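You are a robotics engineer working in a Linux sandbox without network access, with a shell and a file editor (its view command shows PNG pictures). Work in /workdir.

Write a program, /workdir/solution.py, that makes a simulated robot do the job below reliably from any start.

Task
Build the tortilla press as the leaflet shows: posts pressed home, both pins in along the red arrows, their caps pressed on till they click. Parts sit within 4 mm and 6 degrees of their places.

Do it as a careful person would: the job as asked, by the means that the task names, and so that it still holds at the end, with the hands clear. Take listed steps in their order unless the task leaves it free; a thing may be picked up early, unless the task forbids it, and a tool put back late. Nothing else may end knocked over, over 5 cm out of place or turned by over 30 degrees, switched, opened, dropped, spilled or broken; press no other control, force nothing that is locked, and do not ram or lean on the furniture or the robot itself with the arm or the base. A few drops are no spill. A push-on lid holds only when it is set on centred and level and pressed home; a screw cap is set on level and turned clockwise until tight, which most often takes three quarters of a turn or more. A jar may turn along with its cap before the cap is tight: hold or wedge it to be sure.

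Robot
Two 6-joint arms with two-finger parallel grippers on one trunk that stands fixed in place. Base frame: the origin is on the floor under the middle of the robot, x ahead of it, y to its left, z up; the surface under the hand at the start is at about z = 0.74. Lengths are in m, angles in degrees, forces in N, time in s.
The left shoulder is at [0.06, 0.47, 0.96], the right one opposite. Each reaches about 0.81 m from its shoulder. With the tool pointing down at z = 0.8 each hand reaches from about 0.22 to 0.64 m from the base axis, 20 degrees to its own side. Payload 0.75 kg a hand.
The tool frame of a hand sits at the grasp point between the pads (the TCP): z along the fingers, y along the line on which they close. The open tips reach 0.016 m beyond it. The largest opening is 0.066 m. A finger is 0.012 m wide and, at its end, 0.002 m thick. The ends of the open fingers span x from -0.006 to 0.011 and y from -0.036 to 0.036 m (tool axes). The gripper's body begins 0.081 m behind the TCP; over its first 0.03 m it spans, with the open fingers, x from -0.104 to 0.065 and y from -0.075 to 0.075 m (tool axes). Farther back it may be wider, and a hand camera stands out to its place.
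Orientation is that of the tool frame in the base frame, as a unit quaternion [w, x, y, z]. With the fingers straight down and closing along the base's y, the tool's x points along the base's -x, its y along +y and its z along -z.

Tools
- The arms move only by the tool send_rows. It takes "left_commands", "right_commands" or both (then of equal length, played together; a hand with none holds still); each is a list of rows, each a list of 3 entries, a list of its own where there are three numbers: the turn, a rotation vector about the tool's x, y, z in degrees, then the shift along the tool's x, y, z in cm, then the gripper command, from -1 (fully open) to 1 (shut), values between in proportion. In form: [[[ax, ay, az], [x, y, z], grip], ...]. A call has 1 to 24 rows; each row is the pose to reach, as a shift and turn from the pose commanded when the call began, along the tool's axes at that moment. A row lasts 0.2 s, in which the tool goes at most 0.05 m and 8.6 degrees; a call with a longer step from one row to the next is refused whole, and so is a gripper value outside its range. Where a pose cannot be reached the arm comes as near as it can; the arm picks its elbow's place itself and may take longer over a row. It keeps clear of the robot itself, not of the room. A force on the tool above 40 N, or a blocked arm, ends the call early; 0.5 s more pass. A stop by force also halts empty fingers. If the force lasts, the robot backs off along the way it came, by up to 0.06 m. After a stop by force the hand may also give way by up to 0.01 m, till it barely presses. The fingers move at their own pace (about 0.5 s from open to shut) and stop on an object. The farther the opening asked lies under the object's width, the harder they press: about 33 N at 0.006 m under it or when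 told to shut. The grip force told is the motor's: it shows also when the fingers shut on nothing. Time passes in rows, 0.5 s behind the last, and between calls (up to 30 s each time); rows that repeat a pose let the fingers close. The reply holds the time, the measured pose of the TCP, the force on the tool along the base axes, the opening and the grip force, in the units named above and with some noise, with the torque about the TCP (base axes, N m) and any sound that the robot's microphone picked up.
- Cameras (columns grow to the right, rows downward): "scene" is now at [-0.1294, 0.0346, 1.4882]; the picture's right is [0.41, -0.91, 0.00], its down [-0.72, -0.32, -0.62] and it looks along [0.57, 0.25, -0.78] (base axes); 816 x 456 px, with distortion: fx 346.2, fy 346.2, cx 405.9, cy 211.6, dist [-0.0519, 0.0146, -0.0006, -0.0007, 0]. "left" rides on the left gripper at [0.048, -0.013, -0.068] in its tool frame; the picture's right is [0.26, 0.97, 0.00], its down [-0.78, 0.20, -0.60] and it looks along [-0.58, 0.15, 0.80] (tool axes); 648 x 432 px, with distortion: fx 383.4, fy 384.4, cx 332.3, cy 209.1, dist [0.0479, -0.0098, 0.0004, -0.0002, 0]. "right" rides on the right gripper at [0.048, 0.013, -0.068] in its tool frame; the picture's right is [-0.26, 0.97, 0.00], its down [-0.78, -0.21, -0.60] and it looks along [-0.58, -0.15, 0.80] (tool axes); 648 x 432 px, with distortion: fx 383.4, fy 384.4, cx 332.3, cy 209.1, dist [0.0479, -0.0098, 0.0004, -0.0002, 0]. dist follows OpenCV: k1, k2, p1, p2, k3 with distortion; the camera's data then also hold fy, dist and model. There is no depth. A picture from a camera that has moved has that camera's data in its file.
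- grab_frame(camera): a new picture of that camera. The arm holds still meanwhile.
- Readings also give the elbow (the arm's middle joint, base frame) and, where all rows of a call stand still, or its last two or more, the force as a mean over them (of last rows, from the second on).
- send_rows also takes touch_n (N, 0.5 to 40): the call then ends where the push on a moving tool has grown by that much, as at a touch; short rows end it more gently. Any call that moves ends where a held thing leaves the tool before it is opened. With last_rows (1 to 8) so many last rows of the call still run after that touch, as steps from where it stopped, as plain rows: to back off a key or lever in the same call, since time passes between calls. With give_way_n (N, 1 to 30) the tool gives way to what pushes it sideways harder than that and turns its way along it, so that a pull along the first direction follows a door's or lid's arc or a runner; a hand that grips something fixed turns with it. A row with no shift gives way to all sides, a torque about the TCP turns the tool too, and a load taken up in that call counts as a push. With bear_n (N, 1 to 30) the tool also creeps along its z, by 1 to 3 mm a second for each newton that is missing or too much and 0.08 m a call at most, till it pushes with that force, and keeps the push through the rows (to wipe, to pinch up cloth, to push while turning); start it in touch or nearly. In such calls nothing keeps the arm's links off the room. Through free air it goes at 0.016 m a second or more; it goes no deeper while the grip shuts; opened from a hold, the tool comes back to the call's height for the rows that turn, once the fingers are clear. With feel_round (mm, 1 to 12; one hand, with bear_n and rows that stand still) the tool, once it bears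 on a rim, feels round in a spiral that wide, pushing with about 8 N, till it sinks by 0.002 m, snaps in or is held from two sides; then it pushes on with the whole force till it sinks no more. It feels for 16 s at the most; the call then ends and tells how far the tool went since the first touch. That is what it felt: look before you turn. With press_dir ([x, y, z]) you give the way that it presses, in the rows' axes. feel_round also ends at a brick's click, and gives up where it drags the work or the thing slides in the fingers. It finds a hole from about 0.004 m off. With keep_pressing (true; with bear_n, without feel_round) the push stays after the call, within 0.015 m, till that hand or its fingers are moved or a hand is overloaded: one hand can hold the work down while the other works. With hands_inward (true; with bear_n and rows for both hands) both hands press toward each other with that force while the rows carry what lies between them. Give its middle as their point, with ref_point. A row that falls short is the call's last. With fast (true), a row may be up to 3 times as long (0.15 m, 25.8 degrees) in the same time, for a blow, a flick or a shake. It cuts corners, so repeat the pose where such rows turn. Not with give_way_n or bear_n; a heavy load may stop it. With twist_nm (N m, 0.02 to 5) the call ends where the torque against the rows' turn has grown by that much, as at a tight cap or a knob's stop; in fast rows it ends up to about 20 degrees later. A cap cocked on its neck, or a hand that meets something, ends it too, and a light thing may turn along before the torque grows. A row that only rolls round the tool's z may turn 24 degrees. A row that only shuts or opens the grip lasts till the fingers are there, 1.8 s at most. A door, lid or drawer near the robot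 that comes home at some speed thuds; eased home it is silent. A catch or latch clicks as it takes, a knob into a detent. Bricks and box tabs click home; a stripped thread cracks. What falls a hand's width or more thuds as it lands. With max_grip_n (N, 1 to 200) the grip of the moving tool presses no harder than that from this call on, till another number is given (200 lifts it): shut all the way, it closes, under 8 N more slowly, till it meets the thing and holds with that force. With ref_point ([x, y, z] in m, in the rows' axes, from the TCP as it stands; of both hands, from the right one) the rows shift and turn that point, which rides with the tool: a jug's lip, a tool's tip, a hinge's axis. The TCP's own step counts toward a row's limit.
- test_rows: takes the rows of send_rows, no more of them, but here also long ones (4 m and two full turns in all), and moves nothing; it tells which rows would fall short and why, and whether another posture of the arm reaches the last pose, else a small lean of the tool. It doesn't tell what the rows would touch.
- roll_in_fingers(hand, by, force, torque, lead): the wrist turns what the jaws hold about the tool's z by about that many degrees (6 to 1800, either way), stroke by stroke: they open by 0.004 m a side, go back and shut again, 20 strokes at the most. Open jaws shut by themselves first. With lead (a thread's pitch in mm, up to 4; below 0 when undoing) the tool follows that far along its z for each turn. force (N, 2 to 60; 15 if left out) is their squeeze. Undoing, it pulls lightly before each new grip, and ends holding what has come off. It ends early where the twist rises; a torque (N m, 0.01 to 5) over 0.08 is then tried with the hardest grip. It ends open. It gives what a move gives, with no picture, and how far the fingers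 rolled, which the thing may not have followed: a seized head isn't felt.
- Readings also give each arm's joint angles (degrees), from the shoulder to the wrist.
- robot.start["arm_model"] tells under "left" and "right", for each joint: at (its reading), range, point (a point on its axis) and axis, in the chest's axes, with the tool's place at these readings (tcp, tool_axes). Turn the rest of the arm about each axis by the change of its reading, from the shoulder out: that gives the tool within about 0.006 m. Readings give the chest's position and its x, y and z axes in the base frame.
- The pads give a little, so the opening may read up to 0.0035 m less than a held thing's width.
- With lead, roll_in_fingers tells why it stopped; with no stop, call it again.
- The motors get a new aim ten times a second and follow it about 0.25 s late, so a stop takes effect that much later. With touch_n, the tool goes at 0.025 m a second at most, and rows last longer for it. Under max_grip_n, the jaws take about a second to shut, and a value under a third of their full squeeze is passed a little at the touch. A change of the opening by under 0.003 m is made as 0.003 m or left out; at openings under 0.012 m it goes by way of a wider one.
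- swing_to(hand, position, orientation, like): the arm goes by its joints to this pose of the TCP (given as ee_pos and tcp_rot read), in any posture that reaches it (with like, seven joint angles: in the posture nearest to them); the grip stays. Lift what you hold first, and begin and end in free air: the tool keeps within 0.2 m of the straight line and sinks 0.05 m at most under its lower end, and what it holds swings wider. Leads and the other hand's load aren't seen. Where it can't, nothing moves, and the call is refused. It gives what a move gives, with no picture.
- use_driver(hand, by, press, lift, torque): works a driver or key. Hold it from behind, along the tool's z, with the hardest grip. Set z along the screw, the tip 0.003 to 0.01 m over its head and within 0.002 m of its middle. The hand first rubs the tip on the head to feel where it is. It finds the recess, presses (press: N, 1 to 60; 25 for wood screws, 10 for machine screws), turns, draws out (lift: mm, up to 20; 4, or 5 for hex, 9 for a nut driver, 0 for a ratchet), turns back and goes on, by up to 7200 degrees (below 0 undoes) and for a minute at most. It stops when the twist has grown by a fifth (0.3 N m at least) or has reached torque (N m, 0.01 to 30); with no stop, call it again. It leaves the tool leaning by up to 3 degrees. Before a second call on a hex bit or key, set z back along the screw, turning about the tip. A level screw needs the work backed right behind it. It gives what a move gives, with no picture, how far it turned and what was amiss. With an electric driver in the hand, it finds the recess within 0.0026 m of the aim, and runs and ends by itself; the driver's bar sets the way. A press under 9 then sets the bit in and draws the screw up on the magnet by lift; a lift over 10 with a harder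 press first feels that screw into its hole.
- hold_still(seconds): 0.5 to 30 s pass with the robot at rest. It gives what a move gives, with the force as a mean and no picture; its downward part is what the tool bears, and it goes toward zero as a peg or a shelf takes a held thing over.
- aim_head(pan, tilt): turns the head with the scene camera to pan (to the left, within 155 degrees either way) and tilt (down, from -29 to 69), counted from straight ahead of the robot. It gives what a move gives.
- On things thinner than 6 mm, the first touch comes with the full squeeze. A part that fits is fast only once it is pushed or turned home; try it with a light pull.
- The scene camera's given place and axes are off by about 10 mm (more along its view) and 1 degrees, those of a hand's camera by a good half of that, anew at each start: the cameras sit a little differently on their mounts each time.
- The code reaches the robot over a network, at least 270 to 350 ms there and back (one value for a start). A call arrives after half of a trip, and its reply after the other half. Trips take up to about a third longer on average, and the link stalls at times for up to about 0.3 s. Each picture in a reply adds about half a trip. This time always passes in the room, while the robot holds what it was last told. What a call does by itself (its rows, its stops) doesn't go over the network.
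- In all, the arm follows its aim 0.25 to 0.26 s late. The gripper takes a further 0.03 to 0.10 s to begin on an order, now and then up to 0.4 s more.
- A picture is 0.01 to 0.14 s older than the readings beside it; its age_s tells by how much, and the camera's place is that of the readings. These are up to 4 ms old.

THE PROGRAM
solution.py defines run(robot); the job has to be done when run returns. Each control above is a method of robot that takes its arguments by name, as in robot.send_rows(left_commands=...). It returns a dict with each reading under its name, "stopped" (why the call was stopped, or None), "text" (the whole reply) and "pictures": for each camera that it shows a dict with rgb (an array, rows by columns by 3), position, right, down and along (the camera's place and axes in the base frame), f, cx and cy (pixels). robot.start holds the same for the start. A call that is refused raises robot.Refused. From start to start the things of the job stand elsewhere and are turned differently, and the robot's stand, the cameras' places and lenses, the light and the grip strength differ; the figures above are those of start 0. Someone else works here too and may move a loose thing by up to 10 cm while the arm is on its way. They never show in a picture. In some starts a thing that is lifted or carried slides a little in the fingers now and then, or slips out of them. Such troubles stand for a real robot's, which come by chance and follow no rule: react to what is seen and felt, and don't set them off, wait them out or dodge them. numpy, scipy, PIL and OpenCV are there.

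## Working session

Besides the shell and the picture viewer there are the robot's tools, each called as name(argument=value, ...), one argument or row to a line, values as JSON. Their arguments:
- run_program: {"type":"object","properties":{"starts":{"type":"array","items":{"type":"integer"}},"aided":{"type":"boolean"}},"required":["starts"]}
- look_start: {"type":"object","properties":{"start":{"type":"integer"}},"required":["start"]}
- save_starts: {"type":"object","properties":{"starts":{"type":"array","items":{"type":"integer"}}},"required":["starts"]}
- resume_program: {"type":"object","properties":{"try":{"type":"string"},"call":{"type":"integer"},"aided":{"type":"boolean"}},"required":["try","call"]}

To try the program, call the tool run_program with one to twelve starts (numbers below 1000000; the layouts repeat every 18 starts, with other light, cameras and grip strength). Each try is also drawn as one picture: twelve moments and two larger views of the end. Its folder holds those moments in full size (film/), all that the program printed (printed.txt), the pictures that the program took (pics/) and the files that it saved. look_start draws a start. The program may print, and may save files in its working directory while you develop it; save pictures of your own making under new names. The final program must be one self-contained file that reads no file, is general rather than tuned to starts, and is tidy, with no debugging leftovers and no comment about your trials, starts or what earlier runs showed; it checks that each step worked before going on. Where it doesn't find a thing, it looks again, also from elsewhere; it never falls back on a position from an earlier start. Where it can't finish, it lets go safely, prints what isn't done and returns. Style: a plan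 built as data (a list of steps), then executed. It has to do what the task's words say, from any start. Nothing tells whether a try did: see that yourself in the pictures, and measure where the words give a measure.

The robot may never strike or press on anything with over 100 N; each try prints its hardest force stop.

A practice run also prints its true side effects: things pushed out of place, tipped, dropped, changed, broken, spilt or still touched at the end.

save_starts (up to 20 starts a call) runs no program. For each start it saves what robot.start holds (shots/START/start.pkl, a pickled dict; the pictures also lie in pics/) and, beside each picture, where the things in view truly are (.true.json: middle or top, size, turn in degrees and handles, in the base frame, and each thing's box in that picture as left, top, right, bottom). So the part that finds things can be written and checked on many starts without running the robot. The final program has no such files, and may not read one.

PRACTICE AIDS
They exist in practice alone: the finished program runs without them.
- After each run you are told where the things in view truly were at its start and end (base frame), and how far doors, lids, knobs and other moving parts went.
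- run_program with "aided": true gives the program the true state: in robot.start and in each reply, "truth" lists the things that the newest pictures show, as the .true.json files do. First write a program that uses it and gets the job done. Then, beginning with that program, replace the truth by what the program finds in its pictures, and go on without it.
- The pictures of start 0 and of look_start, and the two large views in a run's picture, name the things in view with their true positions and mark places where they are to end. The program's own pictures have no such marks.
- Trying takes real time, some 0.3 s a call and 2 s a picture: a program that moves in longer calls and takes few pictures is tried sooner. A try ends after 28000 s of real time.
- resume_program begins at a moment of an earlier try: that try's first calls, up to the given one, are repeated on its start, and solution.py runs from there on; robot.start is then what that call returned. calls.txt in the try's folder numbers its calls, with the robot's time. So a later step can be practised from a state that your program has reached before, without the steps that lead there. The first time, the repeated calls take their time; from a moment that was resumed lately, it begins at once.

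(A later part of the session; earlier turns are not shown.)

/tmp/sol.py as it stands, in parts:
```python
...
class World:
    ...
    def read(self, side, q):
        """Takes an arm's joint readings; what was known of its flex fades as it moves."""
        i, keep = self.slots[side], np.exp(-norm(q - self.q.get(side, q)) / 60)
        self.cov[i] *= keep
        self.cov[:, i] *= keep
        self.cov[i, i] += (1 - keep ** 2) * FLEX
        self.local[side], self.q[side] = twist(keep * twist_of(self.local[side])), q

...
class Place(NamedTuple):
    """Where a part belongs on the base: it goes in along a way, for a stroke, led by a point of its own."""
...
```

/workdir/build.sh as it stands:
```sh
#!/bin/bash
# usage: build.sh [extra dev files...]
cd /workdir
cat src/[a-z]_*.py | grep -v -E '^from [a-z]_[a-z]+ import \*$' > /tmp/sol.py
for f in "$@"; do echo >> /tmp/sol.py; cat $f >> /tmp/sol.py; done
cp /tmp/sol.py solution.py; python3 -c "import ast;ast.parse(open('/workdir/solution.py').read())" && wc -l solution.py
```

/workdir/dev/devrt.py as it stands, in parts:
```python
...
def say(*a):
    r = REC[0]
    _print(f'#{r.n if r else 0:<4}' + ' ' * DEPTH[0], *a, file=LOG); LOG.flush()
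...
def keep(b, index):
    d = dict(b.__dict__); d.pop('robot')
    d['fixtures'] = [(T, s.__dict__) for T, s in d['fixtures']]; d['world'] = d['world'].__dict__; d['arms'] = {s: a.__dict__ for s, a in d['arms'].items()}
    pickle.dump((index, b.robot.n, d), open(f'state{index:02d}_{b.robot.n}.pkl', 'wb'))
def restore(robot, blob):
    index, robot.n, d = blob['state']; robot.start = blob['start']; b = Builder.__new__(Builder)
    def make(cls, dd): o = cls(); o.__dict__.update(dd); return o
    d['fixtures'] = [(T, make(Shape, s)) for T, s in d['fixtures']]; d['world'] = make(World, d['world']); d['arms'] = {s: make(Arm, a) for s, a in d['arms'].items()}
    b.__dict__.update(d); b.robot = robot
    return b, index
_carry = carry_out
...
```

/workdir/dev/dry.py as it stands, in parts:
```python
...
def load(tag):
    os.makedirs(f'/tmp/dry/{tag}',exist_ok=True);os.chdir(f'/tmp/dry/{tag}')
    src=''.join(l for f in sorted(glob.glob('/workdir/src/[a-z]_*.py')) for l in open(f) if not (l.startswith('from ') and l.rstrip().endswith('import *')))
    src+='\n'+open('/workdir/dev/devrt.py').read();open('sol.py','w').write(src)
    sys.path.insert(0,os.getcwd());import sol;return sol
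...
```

run_program(
  starts=[76,56,59,61,63,64,66,67,68,69,73,74],
  aided=true,
)

```text
start 76: the program ran to its end; ended at 186 s after 94 calls; force stops 0; side effects: none; picture: runs/017_start76/film.png
truly, at the start (base frame, m): tortilla press base middle [0.42, -0.069, 0.757], turned -89.0 degrees; press plate middle [0.418, 0.137, 0.761], turned -82.0 degrees; lever middle [0.415, 0.313, 0.751], turned -77.0 degrees; steel pin middle [0.288, -0.318, 0.757], turned 5.0 degrees; steel pin middle [0.24, -0.323, 0.757], turned 5.0 degrees; short post middle [0.401, -0.259, 0.75], turned -74.0 degrees; short post middle [0.563, -0.38, 0.75], turned -147.0 degrees; tall post middle [0.493, -0.225, 0.75], turned -7.0 degrees; tall post middle [0.416, -0.407, 0.75], turned -109.0 degrees; red cap middle [0.296, -0.412, 0.756], turned 5.0 degrees; red cap middle [0.249, -0.416, 0.756], turned 5.0 degrees; pin rest middle [0.267, -0.346, 0.748], turned -85.0 degrees
truly, at the end (base frame, m): tortilla press base middle [0.388, -0.042, 0.757], turned -82.0 degrees; press plate middle [0.418, 0.137, 0.761], turned -82.0 degrees; lever middle [0.415, 0.313, 0.751], turned -77.0 degrees; steel pin middle [0.288, -0.318, 0.757], turned 5.0 degrees; steel pin middle [0.24, -0.323, 0.757], turned 5.0 degrees; short post middle [0.494, 0.002, 0.788], turned -82.0 degrees; short post middle [0.563, -0.38, 0.75], turned -147.0 degrees; tall post middle [0.493, -0.225, 0.75], turned -7.0 degrees; tall post middle [0.416, -0.407, 0.75], turned -109.0 degrees; red cap middle [0.296, -0.412, 0.756], turned 5.0 degrees; red cap middle [0.249, -0.416, 0.756], turned 5.0 degrees; leaflet middle [0.741, -0.101, 0.873], turned -87.0 degrees; pin rest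 middle [0.267, -0.346, 0.748], turned -85.0 degrees
#55 first short post: the short post lies otherwise than expected
, line 2735, in carry_out
    index = [s[0] for s in PLAN].index(label); keep(builder, index); REC[0].b = builder
                                               ~~~~^^^^^^^^^^^^^^^^
  File "solution.py", line 2725, in keep
    pickle.dump((index, b.robot.n, d), open(f'state{index:02d}_{b.robot.n}.pkl', 'wb'))
    ~~~~~~~~~~~^^^^^^^^^^^^^^^^^^^^^^^^^^^^^^^^^^^^^^^^^^^^^^^^^^^^^^^^^^^^^^^^^^^^^^^^
_pickle.PicklingError: Can't pickle <class '<run_path>.Place'>: import of module '<run_path>' failed

start 56: the program ran to its end; ended at 248 s after 139 calls; force stops 0; side effects: none; picture: runs/017_start56/film.png
truly, at the start (base frame, m): tortilla press base middle [0.358, 0.042, 0.757], turned -91.0 degrees; press plate middle [0.419, 0.237, 0.761], turned -91.0 degrees; lever middle [0.42, 0.402, 0.751], turned 84.0 degrees; steel pin middle [0.282, -0.194, 0.757], turned 15.0 degrees; steel pin middle [0.235, -0.206, 0.757], turned 15.0 degrees; short post middle [0.399, -0.195, 0.75], turned -126.0 degrees; short post middle [0.504, -0.246, 0.75], turned -83.0 degrees; tall post middle [0.412, -0.303, 0.75], turned 149.0 degrees; tall post middle [0.472, -0.114, 0.75], turned -67.0 degrees; red cap middle [0.306, -0.285, 0.756], turned 15.0 degrees; red cap middle [0.259, -0.297, 0.756], turned 15.0 degrees; pin rest middle [0.266, -0.225, 0.748], turned -75.0 degrees; leaflet middle [0.733, -0.055, 0.873], turned -91.0 degrees
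truly, at the end (base frame, m): tortilla press base middle [0.379, 0.017, 0.757], turned -102.0 degrees; press plate middle [0.419, 0.237, 0.761], turned -91.0 degrees; lever middle [0.42, 0.402, 0.751], turned 84.0 degrees; steel pin middle [0.282, -0.194, 0.757], turned 15.0 degrees; steel pin middle [0.235, -0.206, 0.757], turned 15.0 degrees; short post middle [0.399, -0.195, 0.75], turned -126.0 degrees; short post middle [0.494, 0.022, 0.788], turned -102.0 degrees; tall post middle [0.412, -0.303, 0.75], turned 149.0 degrees; tall post middle [0.394, -0.444, 0.75], turned -60.0 degrees; red cap middle [0.306, -0.285, 0.756], turned 15.0 degrees; red cap middle [0.259, -0.297, 0.756], turned 15.0 degrees; leaflet middle [0.733, -0.055, 0.873], turned -91.0 degrees; pin rest middle [0.266, -0.225, 0.748], turned -75.0 degrees
, line 2735, in carry_out
    index = [s[0] for s in PLAN].index(label); keep(builder, index); REC[0].b = builder
                                               ~~~~^^^^^^^^^^^^^^^^
  File "solution.py", line 2725, in keep
    pickle.dump((index, b.robot.n, d), open(f'state{index:02d}_{b.robot.n}.pkl', 'wb'))
    ~~~~~~~~~~~^^^^^^^^^^^^^^^^^^^^^^^^^^^^^^^^^^^^^^^^^^^^^^^^^^^^^^^^^^^^^^^^^^^^^^^^
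_pickle.PicklingError: Can't pickle <class '<run_path>.Place'>: import of module '<run_path>' failed

start 59: the program ran to its end; ended at 265 s after 144 calls; force stops 0; side effects: none; picture: runs/017_start59/film.png
truly, at the start (base frame, m): tortilla press base middle [0.45, 0.079, 0.757], turned -96.0 degrees; press plate middle [0.451, 0.285, 0.761], turned -90.0 degrees; lever middle [0.433, 0.479, 0.751], turned -75.0 degrees; steel pin middle [0.341, -0.129, 0.757], turned -3.0 degrees; steel pin middle [0.293, -0.126, 0.757], turned -3.0 degrees; short post middle [0.285, -0.343, 0.75], turned 122.0 degrees; short post middle [0.527, -0.165, 0.75], turned -59.0 degrees; tall post middle [0.649, -0.152, 0.75], turned -164.0 degrees; tall post middle [0.484, -0.074, 0.75], turned -153.0 degrees; red cap middle [0.336, -0.223, 0.756], turned -3.0 degrees; red cap middle [0.288, -0.22, 0.756], turned -3.0 degrees; pin rest middle [0.316, -0.154, 0.748], turned -93.0 degrees; leaflet middle [0.74, 0.125, 0.873], turned -96.0 degrees
truly, at the end (base frame, m): tortilla press base middle [0.364, 0.025, 0.757], turned -100.0 degrees; press plate middle [0.451, 0.285, 0.761], turned -90.0 degrees; lever middle [0.433, 0.479, 0.751], turned -75.0 degrees; steel pin middle [0.341, -0.129, 0.757], turned -3.0 degrees; steel pin middle [0.293, -0.126, 0.757], turned -3.0 degrees; short post middle [0.48, 0.033, 0.788], turned -100.0 degrees; short post middle [0.527, -0.165, 0.75], turned -59.0 degrees; tall post middle [0.649, -0.152, 0.75], turned -164.0 degrees; tall post middle [0.348, -0.441, 0.75], turned 120.0 degrees; red cap middle [0.336, -0.223, 0.756], turned -3.0 degrees; red cap middle [0.288, -0.22, 0.756], turned -3.0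 degrees; pin rest middle [0.316, -0.154, 0.748], turned -93.0 degrees; leaflet middle [0.74, 0.125, 0.873], turned -96.0 degrees
, line 2735, in carry_out
    index = [s[0] for s in PLAN].index(label); keep(builder, index); REC[0].b = builder
                                               ~~~~^^^^^^^^^^^^^^^^
  File "solution.py", line 2725, in keep
    pickle.dump((index, b.robot.n, d), open(f'state{index:02d}_{b.robot.n}.pkl', 'wb'))
    ~~~~~~~~~~~^^^^^^^^^^^^^^^^^^^^^^^^^^^^^^^^^^^^^^^^^^^^^^^^^^^^^^^^^^^^^^^^^^^^^^^^
_pickle.PicklingError: Can't pickle <class '<run_path>.Place'>: import of module '<run_path>' failed

start 61: the program ran to its end; ended at 188 s after 95 calls; force stops 0; side effects: none; picture: runs/017_start61/film.png
truly, at the start (base frame, m): tortilla press base middle [0.442, -0.034, 0.757], turned -101.0 degrees; press plate middle [0.512, 0.202, 0.761], turned -90.0 degrees; lever middle [0.459, 0.385, 0.751], turned -95.0 degrees; steel pin middle [0.487, -0.229, 0.757], turned 10.0 degrees; steel pin middle [0.439, -0.238, 0.757], turned 10.0 degrees; short post middle [0.294, -0.401, 0.75], turned -114.0 degrees; short post middle [0.586, -0.215, 0.75], turned 24.0 degrees; tall post middle [0.338, -0.274, 0.75], turned 59.0 degrees; tall post middle [0.639, -0.405, 0.75], turned 161.0 degrees; red cap middle [0.504, -0.322, 0.756], turned 10.0 degrees; red cap middle [0.457, -0.33, 0.756], turned 10.0 degrees; pin rest middle [0.468, -0.259, 0.748], turned -80.0 degrees
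truly, at the end (base frame, m): tortilla press base middle [0.378, -0.025, 0.757], turned -103.0 degrees; press plate middle [0.512, 0.202, 0.761], turned -90.0 degrees; lever middle [0.459, 0.385, 0.751], turned -95.0 degrees; steel pin middle [0.487, -0.229, 0.757], turned 10.0 degrees; steel pin middle [0.439, -0.238, 0.757], turned 10.0 degrees; short post middle [0.494, -0.022, 0.788], turned -103.0 degrees; short post middle [0.586, -0.215, 0.75], turned 24.0 degrees; tall post middle [0.338, -0.274, 0.75], turned 59.0 degrees; tall post middle [0.639, -0.405, 0.75], turned 161.0 degrees; red cap middle [0.504, -0.322, 0.756], turned 10.0 degrees; red cap middle [0.457, -0.33, 0.756], turned 10.0 degrees; pin rest middle [0.468, -0.259, 0.748], turned -80.0 degrees; leaflet middle [0.823, -0.144, 0.873], turned -86.0 degrees
, line 2735, in carry_out
    index = [s[0] for s in PLAN].index(label); keep(builder, index); REC[0].b = builder
                                               ~~~~^^^^^^^^^^^^^^^^
  File "solution.py", line 2725, in keep
    pickle.dump((index, b.robot.n, d), open(f'state{index:02d}_{b.robot.n}.pkl', 'wb'))
    ~~~~~~~~~~~^^^^^^^^^^^^^^^^^^^^^^^^^^^^^^^^^^^^^^^^^^^^^^^^^^^^^^^^^^^^^^^^^^^^^^^^
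_pickle.PicklingError: Can't pickle <class '<run_path>.Place'>: import of module '<run_path>' failed

start 63: the program ran to its end; ended at 185 s after 93 calls; force stops 0; side effects: none; picture: runs/017_start63/film.png
truly, at the start (base frame, m): tortilla press base middle [0.526, -0.047, 0.757], turned 89.0 degrees; press plate middle [0.452, 0.201, 0.761], turned 94.0 degrees; lever middle [0.573, 0.355, 0.751], turned -88.0 degrees; steel pin middle [0.342, -0.244, 0.757], turned -1.0 degrees; steel pin middle [0.294, -0.244, 0.757], turned -1.0 degrees; short post middle [0.464, -0.196, 0.75], turned 55.0 degrees; short post middle [0.633, -0.203, 0.75], turned -107.0 degrees; tall post middle [0.542, -0.198, 0.75], turned 57.0 degrees; tall post middle [0.562, -0.377, 0.75], turned 89.0 degrees; red cap middle [0.341, -0.338, 0.756], turned -1.0 degrees; red cap middle [0.293, -0.338, 0.756], turned -1.0 degrees; pin rest middle [0.318, -0.27, 0.748], turned -91.0 degrees
truly, at the end (base frame, m): tortilla press base middle [0.367, -0.006, 0.757], turned 72.0 degrees; press plate middle [0.452, 0.201, 0.761], turned 94.0 degrees; lever middle [0.573, 0.355, 0.751], turned -88.0 degrees; steel pin middle [0.342, -0.244, 0.757], turned -1.0 degrees; steel pin middle [0.294, -0.244, 0.757], turned -1.0 degrees; short post middle [0.269, 0.056, 0.788], turned -108.0 degrees; short post middle [0.633, -0.203, 0.75], turned -107.0 degrees; tall post middle [0.542, -0.198, 0.75], turned 57.0 degrees; tall post middle [0.562, -0.377, 0.75], turned 89.0 degrees; red cap middle [0.341, -0.338, 0.756], turned -1.0 degrees; red cap middle [0.293, -0.338, 0.756], turned -1.0 degrees; pin rest middle [0.318, -0.27, 0.748], turned -91.0 degrees
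, line 2735, in carry_out
    index = [s[0] for s in PLAN].index(label); keep(builder, index); REC[0].b = builder
                                               ~~~~^^^^^^^^^^^^^^^^
  File "solution.py", line 2725, in keep
    pickle.dump((index, b.robot.n, d), open(f'state{index:02d}_{b.robot.n}.pkl', 'wb'))
    ~~~~~~~~~~~^^^^^^^^^^^^^^^^^^^^^^^^^^^^^^^^^^^^^^^^^^^^^^^^^^^^^^^^^^^^^^^^^^^^^^^^
_pickle.PicklingError: Can't pickle <class '<run_path>.Place'>: import of module '<run_path>' failed

start 64: the program ran to its end; ended at 198 s after 97 calls; force stops 0; side effects: none; picture: runs/017_start64/film.png
truly, at the start (base frame, m): tortilla press base middle [0.542, -0.054, 0.757], turned -100.0 degrees; press plate middle [0.586, 0.206, 0.761], turned 156.0 degrees; lever middle [0.59, 0.388, 0.751], turned -83.0 degrees; steel pin middle [0.421, -0.265, 0.757], turned -17.0 degrees; steel pin middle [0.375, -0.251, 0.757], turned -17.0 degrees; short post middle [0.667, -0.348, 0.75], turned 13.0 degrees; short post middle [0.535, -0.339, 0.75], turned -1.0 degrees; tall post middle [0.529, -0.227, 0.75], turned 168.0 degrees; tall post middle [0.661, -0.244, 0.75], turned -156.0 degrees; red cap middle [0.394, -0.355, 0.756], turned -17.0 degrees; red cap middle [0.348, -0.341, 0.756], turned -17.0 degrees; pin rest middle [0.391, -0.283, 0.748], turned -107.0 degrees
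truly, at the end (base frame, m): tortilla press base middle [0.428, -0.025, 0.757], turned -106.0 degrees; press plate middle [0.586, 0.206, 0.761], turned 156.0 degrees; lever middle [0.59, 0.388, 0.751], turned -83.0 degrees; steel pin middle [0.421, -0.265, 0.757], turned -17.0 degrees; steel pin middle [0.375, -0.251, 0.757], turned -17.0 degrees; short post middle [0.667, -0.348, 0.75], turned 13.0 degrees; short post middle [0.544, -0.028, 0.788], turned -106.0 degrees; tall post middle [0.529, -0.227, 0.75], turned 168.0 degrees; tall post middle [0.661, -0.244, 0.75], turned -156.0 degrees; red cap middle [0.394, -0.355, 0.756], turned -17.0 degrees; red cap middle [0.348, -0.341, 0.756], turned -17.0 degrees; pin rest middle [0.391, -0.283, 0.748], turned -107.0 degrees; leaflet middle [0.874, -0.093, 0.873], turned -98.0 degrees
#40 first short post: the short post is not where it was
, line 2735, in carry_out
    index = [s[0] for s in PLAN].index(label); keep(builder, index); REC[0].b = builder
                                               ~~~~^^^^^^^^^^^^^^^^
  File "solution.py", line 2725, in keep
    pickle.dump((index, b.robot.n, d), open(f'state{index:02d}_{b.robot.n}.pkl', 'wb'))
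    ~~~~~~~~~~~^^^^^^^^^^^^^^^^^^^^^^^^^^^^^^^^^^^^^^^^^^^^^^^^^^^^^^^^^^^^^^^^^^^^^^^^
_pickle.PicklingError: Can't pickle <class '<run_path>.Place'>: import of module '<run_path>' failed

start 66: the program ran to its end; ended at 155 s after 85 calls; force stops 0; side effects: none; picture: runs/017_start66/film.png
truly, at the start (base frame, m): tortilla press base middle [0.411, 0.021, 0.757], turned -91.0 degrees; press plate middle [0.496, 0.238, 0.761], turned -81.0 degrees; lever middle [0.51, 0.428, 0.751], turned -82.0 degrees; steel pin middle [0.412, -0.149, 0.757], turned 15.0 degrees; steel pin middle [0.366, -0.161, 0.757], turned 15.0 degrees; short post middle [0.492, -0.341, 0.75], turned 3.0 degrees; short post middle [0.385, -0.372, 0.75], turned 116.0 degrees; tall post middle [0.254, -0.166, 0.75], turned -77.0 degrees; tall post middle [0.665, -0.19, 0.75], turned 21.0 degrees; red cap middle [0.436, -0.24, 0.756], turned 15.0 degrees; red cap middle [0.39, -0.252, 0.756], turned 15.0 degrees; pin rest middle [0.396, -0.18, 0.748], turned -75.0 degrees; leaflet middle [0.76, 0.093, 0.873], turned -91.0 degrees
truly, at the end (base frame, m): tortilla press base middle [0.411, 0.021, 0.757], turned -91.0 degrees; press plate middle [0.496, 0.238, 0.761], turned -81.0 degrees; lever middle [0.51, 0.428, 0.751], turned -82.0 degrees; steel pin middle [0.412, -0.149, 0.757], turned 15.0 degrees; steel pin middle [0.366, -0.161, 0.757], turned 15.0 degrees; short post middle [0.492, -0.341, 0.75], turned 3.0 degrees; short post middle [0.523, 0.048, 0.788], turned -92.0 degrees; tall post middle [0.254, -0.166, 0.75], turned -77.0 degrees; tall post middle [0.665, -0.19, 0.75], turned 21.0 degrees; red cap middle [0.436, -0.24, 0.756],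 turned 15.0 degrees; red cap middle [0.39, -0.252, 0.756], turned 15.0 degrees; pin rest middle [0.396, -0.18, 0.748], turned -75.0 degrees; leaflet middle [0.76, 0.093, 0.873], turned -91.0 degrees
, line 2735, in carry_out
    index = [s[0] for s in PLAN].index(label); keep(builder, index); REC[0].b = builder
                                               ~~~~^^^^^^^^^^^^^^^^
  File "solution.py", line 2725, in keep
    pickle.dump((index, b.robot.n, d), open(f'state{index:02d}_{b.robot.n}.pkl', 'wb'))
    ~~~~~~~~~~~^^^^^^^^^^^^^^^^^^^^^^^^^^^^^^^^^^^^^^^^^^^^^^^^^^^^^^^^^^^^^^^^^^^^^^^^
_pickle.PicklingError: Can't pickle <class '<run_path>.Place'>: import of module '<run_path>' failed

start 67: the program ran to its end; ended at 179 s after 89 calls; force stops 0; side effects: none; picture: runs/017_start67/film.png
truly, at the start (base frame, m): tortilla press base middle [0.376, -0.049, 0.757], turned -106.0 degrees; press plate middle [0.355, 0.207, 0.761], turned -98.0 degrees; lever middle [0.392, 0.418, 0.751], turned -62.0 degrees; steel pin middle [0.365, -0.259, 0.757], turned -6.0 degrees; steel pin middle [0.317, -0.254, 0.757], turned -6.0 degrees; short post middle [0.449, -0.247, 0.75], turned 167.0 degrees; short post middle [0.469, -0.45, 0.75], turned -171.0 degrees; tall post middle [0.361, -0.453, 0.75], turned -177.0 degrees; tall post middle [0.564, -0.284, 0.75], turned 131.0 degrees; red cap middle [0.354, -0.352, 0.756], turned -6.0 degrees; red cap middle [0.306, -0.347, 0.756], turned -6.0 degrees; pin rest middle [0.339, -0.282, 0.748], turned -96.0 degrees
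truly, at the end (base frame, m): tortilla press base middle [0.375, -0.008, 0.757], turned -85.0 degrees; press plate middle [0.355, 0.207, 0.761], turned -98.0 degrees; lever middle [0.392, 0.418, 0.751], turned -62.0 degrees; steel pin middle [0.365, -0.259, 0.757], turned -6.0 degrees; steel pin middle [0.317, -0.254, 0.757], turned -6.0 degrees; short post middle [0.449, -0.247, 0.75], turned 167.0 degrees; short post middle [0.484, 0.031, 0.788], turned -85.0 degrees; tall post middle [0.361, -0.453, 0.75], turned -177.0 degrees; tall post middle [0.564, -0.284, 0.75], turned 131.0 degrees; red cap middle [0.354, -0.352, 0.756], turned -6.0 degrees; red cap middle [0.306, -0.347, 0.756], turned -6.0 degrees; leaflet middle [0.783, -0.149, 0.873], turned -85.0 degrees; pin rest middle [0.339, -0.282, 0.748], turned -96.0 degrees
, line 2735, in carry_out
    index = [s[0] for s in PLAN].index(label); keep(builder, index); REC[0].b = builder
                                               ~~~~^^^^^^^^^^^^^^^^
  File "solution.py", line 2725, in keep
    pickle.dump((index, b.robot.n, d), open(f'state{index:02d}_{b.robot.n}.pkl', 'wb'))
    ~~~~~~~~~~~^^^^^^^^^^^^^^^^^^^^^^^^^^^^^^^^^^^^^^^^^^^^^^^^^^^^^^^^^^^^^^^^^^^^^^^^
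_pickle.PicklingError: Can't pickle <class '<run_path>.Place'>: import of module '<run_path>' failed

start 68: the program ran to its end; ended at 331 s after 178 calls; force stops 0; side effects: none; picture: runs/017_start68/film.png
truly, at the start (base frame, m): tortilla press base middle [0.349, 0.084, 0.757], turned -93.0 degrees; press plate middle [0.391, 0.286, 0.761], turned -91.0 degrees; lever middle [0.419, 0.524, 0.751], turned -40.0 degrees; steel pin middle [0.285, -0.167, 0.757], turned 2.0 degrees; steel pin middle [0.237, -0.169, 0.757], turned 2.0 degrees; short post middle [0.578, -0.008, 0.75], turned 17.0 degrees; short post middle [0.323, -0.058, 0.75], turned 0.0 degrees; tall post middle [0.484, -0.212, 0.75], turned -19.0 degrees; tall post middle [0.43, -0.1, 0.75], turned -170.0 degrees; red cap middle [0.288, -0.261, 0.756], turned 2.0 degrees; red cap middle [0.24, -0.262, 0.756], turned 2.0 degrees; pin rest middle [0.263, -0.194, 0.748], turned -88.0 degrees
truly, at the end (base frame, m): tortilla press base middle [0.373, 0.003, 0.757], turned -91.0 degrees; press plate middle [0.391, 0.286, 0.761], turned -91.0 degrees; lever middle [0.419, 0.524, 0.751], turned -40.0 degrees; steel pin middle [0.285, -0.167, 0.757], turned 2.0 degrees; steel pin middle [0.237, -0.169, 0.757], turned 2.0 degrees; short post middle [0.486, 0.031, 0.788], turned -91.0 degrees; short post middle [0.352, -0.477, 0.75], turned 60.0 degrees; tall post middle [0.484, -0.212, 0.75], turned -19.0 degrees; tall post middle [0.312, -0.357, 0.75], turned -30.0 degrees; red cap middle [0.288, -0.261, 0.756], turned 2.0 degrees; red cap middle [0.24, -0.262, 0.756], turned 2.0 degrees; leaflet middle [0.751, -0.062, 0.873], turned -90.0 degrees; pin rest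 middle [0.263, -0.194, 0.748], turned -88.0 degrees
#100 bring the base within reach: there is no room to set the short post aside
, line 2735, in carry_out
    index = [s[0] for s in PLAN].index(label); keep(builder, index); REC[0].b = builder
                                               ~~~~^^^^^^^^^^^^^^^^
  File "solution.py", line 2725, in keep
    pickle.dump((index, b.robot.n, d), open(f'state{index:02d}_{b.robot.n}.pkl', 'wb'))
    ~~~~~~~~~~~^^^^^^^^^^^^^^^^^^^^^^^^^^^^^^^^^^^^^^^^^^^^^^^^^^^^^^^^^^^^^^^^^^^^^^^^
_pickle.PicklingError: Can't pickle <class '<run_path>.Place'>: import of module '<run_path>' failed

start 69: the program ran to its end; ended at 215 s after 108 calls; force stops 0; side effects: none; picture: runs/017_start69/film.png
truly, at the start (base frame, m): tortilla press base middle [0.492, 0.063, 0.757], turned 98.0 degrees; press plate middle [0.489, 0.279, 0.761], turned -88.0 degrees; lever middle [0.478, 0.464, 0.751], turned -86.0 degrees; steel pin middle [0.352, -0.126, 0.757], turned 18.0 degrees; steel pin middle [0.306, -0.141, 0.757], turned 18.0 degrees; short post middle [0.514, -0.127, 0.75], turned 172.0 degrees; short post middle [0.495, -0.264, 0.75], turned -92.0 degrees; tall post middle [0.618, -0.255, 0.75], turned 128.0 degrees; tall post middle [0.411, -0.356, 0.75], turned -134.0 degrees; red cap middle [0.381, -0.215, 0.756], turned 18.0 degrees; red cap middle [0.336, -0.23, 0.756], turned 18.0 degrees; pin rest middle [0.338, -0.158, 0.748], turned -72.0 degrees; leaflet middle [0.789, 0.098, 0.873], turned -92.0 degrees
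truly, at the end (base frame, m): tortilla press base middle [0.382, 0.03, 0.757], turned 90.0 degrees; press plate middle [0.489, 0.279, 0.761], turned -88.0 degrees; lever middle [0.478, 0.464, 0.751], turned -86.0 degrees; steel pin middle [0.352, -0.126, 0.757], turned 18.0 degrees; steel pin middle [0.306, -0.141, 0.757], turned 18.0 degrees; short post middle [0.27, 0.059, 0.788], turned -90.0 degrees; tall post middle [0.618, -0.255, 0.75], turned 128.0 degrees; tall post middle [0.411, -0.356, 0.75], turned -134.0 degrees; red cap middle [0.336, -0.23, 0.756], turned 18.0 degrees; pin rest middle [0.338, -0.158, 0.748], turned -72.0 degrees
, line 2735, in carry_out
    index = [s[0] for s in PLAN].index(label); keep(builder, index); REC[0].b = builder
                                               ~~~~^^^^^^^^^^^^^^^^
  File "solution.py", line 2725, in keep
    pickle.dump((index, b.robot.n, d), open(f'state{index:02d}_{b.robot.n}.pkl', 'wb'))
    ~~~~~~~~~~~^^^^^^^^^^^^^^^^^^^^^^^^^^^^^^^^^^^^^^^^^^^^^^^^^^^^^^^^^^^^^^^^^^^^^^^^
_pickle.PicklingError: Can't pickle <class '<run_path>.Place'>: import of module '<run_path>' failed

start 73: the program ran to its end; ended at 171 s after 85 calls; force stops 0; side effects: none; picture: runs/017_start73/film.png
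truly, at the start (base frame, m): tortilla press base middle [0.349, -0.064, 0.757], turned -94.0 degrees; press plate middle [0.358, 0.216, 0.761], turned -68.0 degrees; lever middle [0.409, 0.444, 0.751], turned 115.0 degrees; steel pin middle [0.294, -0.268, 0.757], turned -6.0 degrees; steel pin middle [0.246, -0.263, 0.757], turned -6.0 degrees; short post middle [0.395, -0.359, 0.75], turned 118.0 degrees; short post middle [0.331, -0.473, 0.75], turned -136.0 degrees; tall post middle [0.412, -0.258, 0.75], turned -28.0 degrees; tall post middle [0.656, -0.211, 0.75], turned -18.0 degrees; red cap middle [0.284, -0.362, 0.756], turned -6.0 degrees; red cap middle [0.236, -0.356, 0.756], turned -6.0 degrees; pin rest middle [0.268, -0.291, 0.748], turned -96.0 degrees; leaflet middle [0.712, 0.088, 0.873], turned -89.0 degrees
truly, at the end (base frame, m): tortilla press base middle [0.37, -0.03, 0.757], turned -78.0 degrees; press plate middle [0.358, 0.216, 0.761], turned -68.0 degrees; lever middle [0.409, 0.444, 0.751], turned 115.0 degrees; steel pin middle [0.294, -0.268, 0.757], turned -6.0 degrees; steel pin middle [0.246, -0.263, 0.757], turned -6.0 degrees; short post middle [0.474, 0.021, 0.788], turned -78.0 degrees; short post middle [0.331, -0.473, 0.75], turned -136.0 degrees; tall post middle [0.412, -0.258, 0.75], turned -28.0 degrees; tall post middle [0.656, -0.211, 0.75], turned -18.0 degrees; red cap middle [0.284, -0.362, 0.756], turned -6.0 degrees; red cap middle [0.236, -0.356, 0.756], turned -6.0 degrees; leaflet middle [0.712, 0.088, 0.873], turned -89.0 degrees; pin rest middle [0.268, -0.291, 0.748], turned -96.0 degrees
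, line 2735, in carry_out
    index = [s[0] for s in PLAN].index(label); keep(builder, index); REC[0].b = builder
                                               ~~~~^^^^^^^^^^^^^^^^
  File "solution.py", line 2725, in keep
    pickle.dump((index, b.robot.n, d), open(f'state{index:02d}_{b.robot.n}.pkl', 'wb'))
    ~~~~~~~~~~~^^^^^^^^^^^^^^^^^^^^^^^^^^^^^^^^^^^^^^^^^^^^^^^^^^^^^^^^^^^^^^^^^^^^^^^^
_pickle.PicklingError: Can't pickle <class '<run_path>.Place'>: import of module '<run_path>' failed

start 74: the program ran to its end; ended at 257 s after 128 calls; force stops 0; side effects: none; picture: runs/017_start74/film.png
truly, at the start (base frame, m): tortilla press base middle [0.358, 0.042, 0.757], turned -91.0 degrees; press plate middle [0.419, 0.237, 0.761], turned -91.0 degrees; lever middle [0.42, 0.402, 0.751], turned 84.0 degrees; steel pin middle [0.282, -0.194, 0.757], turned 15.0 degrees; steel pin middle [0.235, -0.206, 0.757], turned 15.0 degrees; short post middle [0.399, -0.195, 0.75], turned -126.0 degrees; short post middle [0.504, -0.246, 0.75], turned -83.0 degrees; tall post middle [0.412, -0.303, 0.75], turned 149.0 degrees; tall post middle [0.472, -0.114, 0.75], turned -67.0 degrees; red cap middle [0.306, -0.285, 0.756], turned 15.0 degrees; red cap middle [0.259, -0.297, 0.756], turned 15.0 degrees; pin rest middle [0.266, -0.225, 0.748], turned -75.0 degrees; leaflet middle [0.733, -0.055, 0.873], turned -91.0 degrees
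truly, at the end (base frame, m): tortilla press base middle [0.38, 0.016, 0.757], turned -103.0 degrees; press plate middle [0.419, 0.237, 0.761], turned -91.0 degrees; lever middle [0.42, 0.402, 0.751], turned 84.0 degrees; steel pin middle [0.282, -0.194, 0.757], turned 15.0 degrees; steel pin middle [0.235, -0.206, 0.757], turned 15.0 degrees; short post middle [0.496, 0.019, 0.788], turned -103.0 degrees; short post middle [0.487, -0.321, 0.75], turned -84.0 degrees; tall post middle [0.412, -0.303, 0.75], turned 149.0 degrees; tall post middle [0.312, -0.483, 0.75], turned 90.0 degrees; red cap middle [0.306, -0.285, 0.756], turned 15.0 degrees; red cap middle [0.259, -0.297, 0.756], turned 15.0 degrees; leaflet middle [0.733, -0.055, 0.873], turned -91.0 degrees; pin rest middle [0.266, -0.225, 0.748], turned -75.0 degrees
#61 first short post: the short post lies otherwise than expected
, line 2735, in carry_out
    index = [s[0] for s in PLAN].index(label); keep(builder, index); REC[0].b = builder
                                               ~~~~^^^^^^^^^^^^^^^^
  File "solution.py", line 2725, in keep
    pickle.dump((index, b.robot.n, d), open(f'state{index:02d}_{b.robot.n}.pkl', 'wb'))
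    ~~~~~~~~~~~^^^^^^^^^^^^^^^^^^^^^^^^^^^^^^^^^^^^^^^^^^^^^^^^^^^^^^^^^^^^^^^^^^^^^^^^
_pickle.PicklingError: Can't pickle <class '<run_path>.Place'>: import of module '<run_path>' failed
```

```bash
cd /workdir; python3 - <<'EOF'
p='dev/devrt.py';s=open(p).read()
s=s.replace("    d = dict(b.__dict__); d.pop('robot')\n","    d = dict(b.__dict__); d.pop('robot'); d['seats'] = {n: tuple(p) for n, p in d['seats'].items()}; d['at_work'] = None\n")
s=s.replace("    b.__dict__.update(d); b.robot = robot\n","    d['seats'] = {n: Place(*p) for n, p in d.get('seats', {}).items()}\n    b.__dict__.update(d); b.robot = robot\n")
s=s.replace("keep(builder, index); REC[0].b = builder\n","REC[0].b = builder\n    try: keep(builder, index)\n    except Exception: say('KEEP FAILED', traceback.format_exc())\n")
open(p,'w').write(s)
EOF
grep -n "seats\|KEEP" dev/devrt.py; ./build.sh dev/devrt.py; W=170 dev/lg 017_start68 20 110 'unseen|route|picks|settle|take_view| seen |confirm|back_off|push' | head -60
```

```text
109:    d = dict(b.__dict__); d.pop('robot'); d['seats'] = {n: tuple(p) for n, p in d['seats'].items()}; d['at_work'] = None
116:    d['seats'] = {n: Place(*p) for n, p in d.get('seats', {}).items()}
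124:    except Exception: say('KEEP FAILED', traceback.format_exc())
2756 solution.py
#28 < hold right p [456.2 -99.5 759.7] F [2.5, 3.7, -0.3] op 0.0311 off [-0.7 -0. -0.7 -0. -0. 0.] 
#30 < by_table 0.2872 
#30 > set_down right tall post 1 [332. -372. 750. -24. -88. -24.] [20. 10. 134. 16. 47. -143.]
#35 > let_go right
#40 < best_slide 10.81 
#40 < best_slide 6.952 
#40 > set_aside short post 1 (([347. 81. 740. 0. 0. -93.] .) ([353. 75. 740. 0. 0. -97.] .) ([359. 69. 74
#40 > pick_for (short post 1) {left right}
#40 > pick right short post 1 G[10. 0. 25. -0. -90. -0.] [335. -61. 750. 0. -90. 0.] [59. 34. 86. -0. 60. 59.]
#40 > close_on right short post 1 G[10. 0. 25. -0. -90. -0.] [59. 34. 86. -0. 60. 59.]
#48 < hold right p [310.4 -61.2 759.3] F [0.8, 2.4, -0.3] op 0.035 off [0.8 -0. -0.4 -0. 0. 0.] 
#50 < by_table 0.2739 
#50 > set_down right short post 1 [357. -468. 750. 47. -81. 47.] [-4. 9. 134. -0. 37. -63.]
#56 > let_go right
#61 < best_slide 8.23 
#61 < best_slide 6.999 
#61 > slide_base [..] left G[0. 105. 36. -116. -116. -20.] [51. 38. 79. -19. 52. -121.]
#61 > stand_aside right
#62 > close_on left base G[0. 105. 36. -116. -116. -20.] [51. 38. 79. -19. 52. -121.]
#77 > take_stock
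#79 find scene pin 2 True False
#79 < best_slide 4.193 
#79 < best_slide 1.195 
#79 > set_aside short post 2 (([359. 46. 740. 0. 0. -109.] .) ([363. 40. 740. 0. 0. -106.] .) ([36
#79 > pick_for (short post 2) {left right}
#79 > draw_in short post 2
#89 < best_slide 6.356 
#89 < best_slide 1.201 
#89 > set_aside short post 2 (([359. 46. 740. 0. 0. -109.] .) ([363. 40. 740. 0. 0. -106.] .) ([36
#89 > pick_for (short post 2) {left right}
#89 > pick right short post 2 G[11. 0. 28. -0. -105. -0.] [527. -122. 750. 13. -89. 13.] [40. 39. 79. -8. 49. 28.]
#89 > close_on right short post 2 G[11. 0. 28. -0. -105. -0.] [40. 39. 79. -8. 49. 28.]
#98 < hold right p [497.2 -132.6 759.4] F [-1.9, -1.4, -0.2] op 0.0353 off [-2.7 0. -0.5 0. 0.2 -0.] 
#100 < by_table inf 
#100 PRINT bring the base within reach: there is no room to set the short post aside
#100 > recover
#100 > centre_base
#100 < best_slide 1.199 
#100 < best_slide 1.199 
#100 > slide_base [..] left G[0. -117. 38. 127. 127. -0.] [64. 24. 99. -0. 56. -135.]
#100 > stand_aside right
#101 > close_on left base G[0. -117. 38. 127. 127. -0.] [64. 24. 99. -0. 56. -135.]
```

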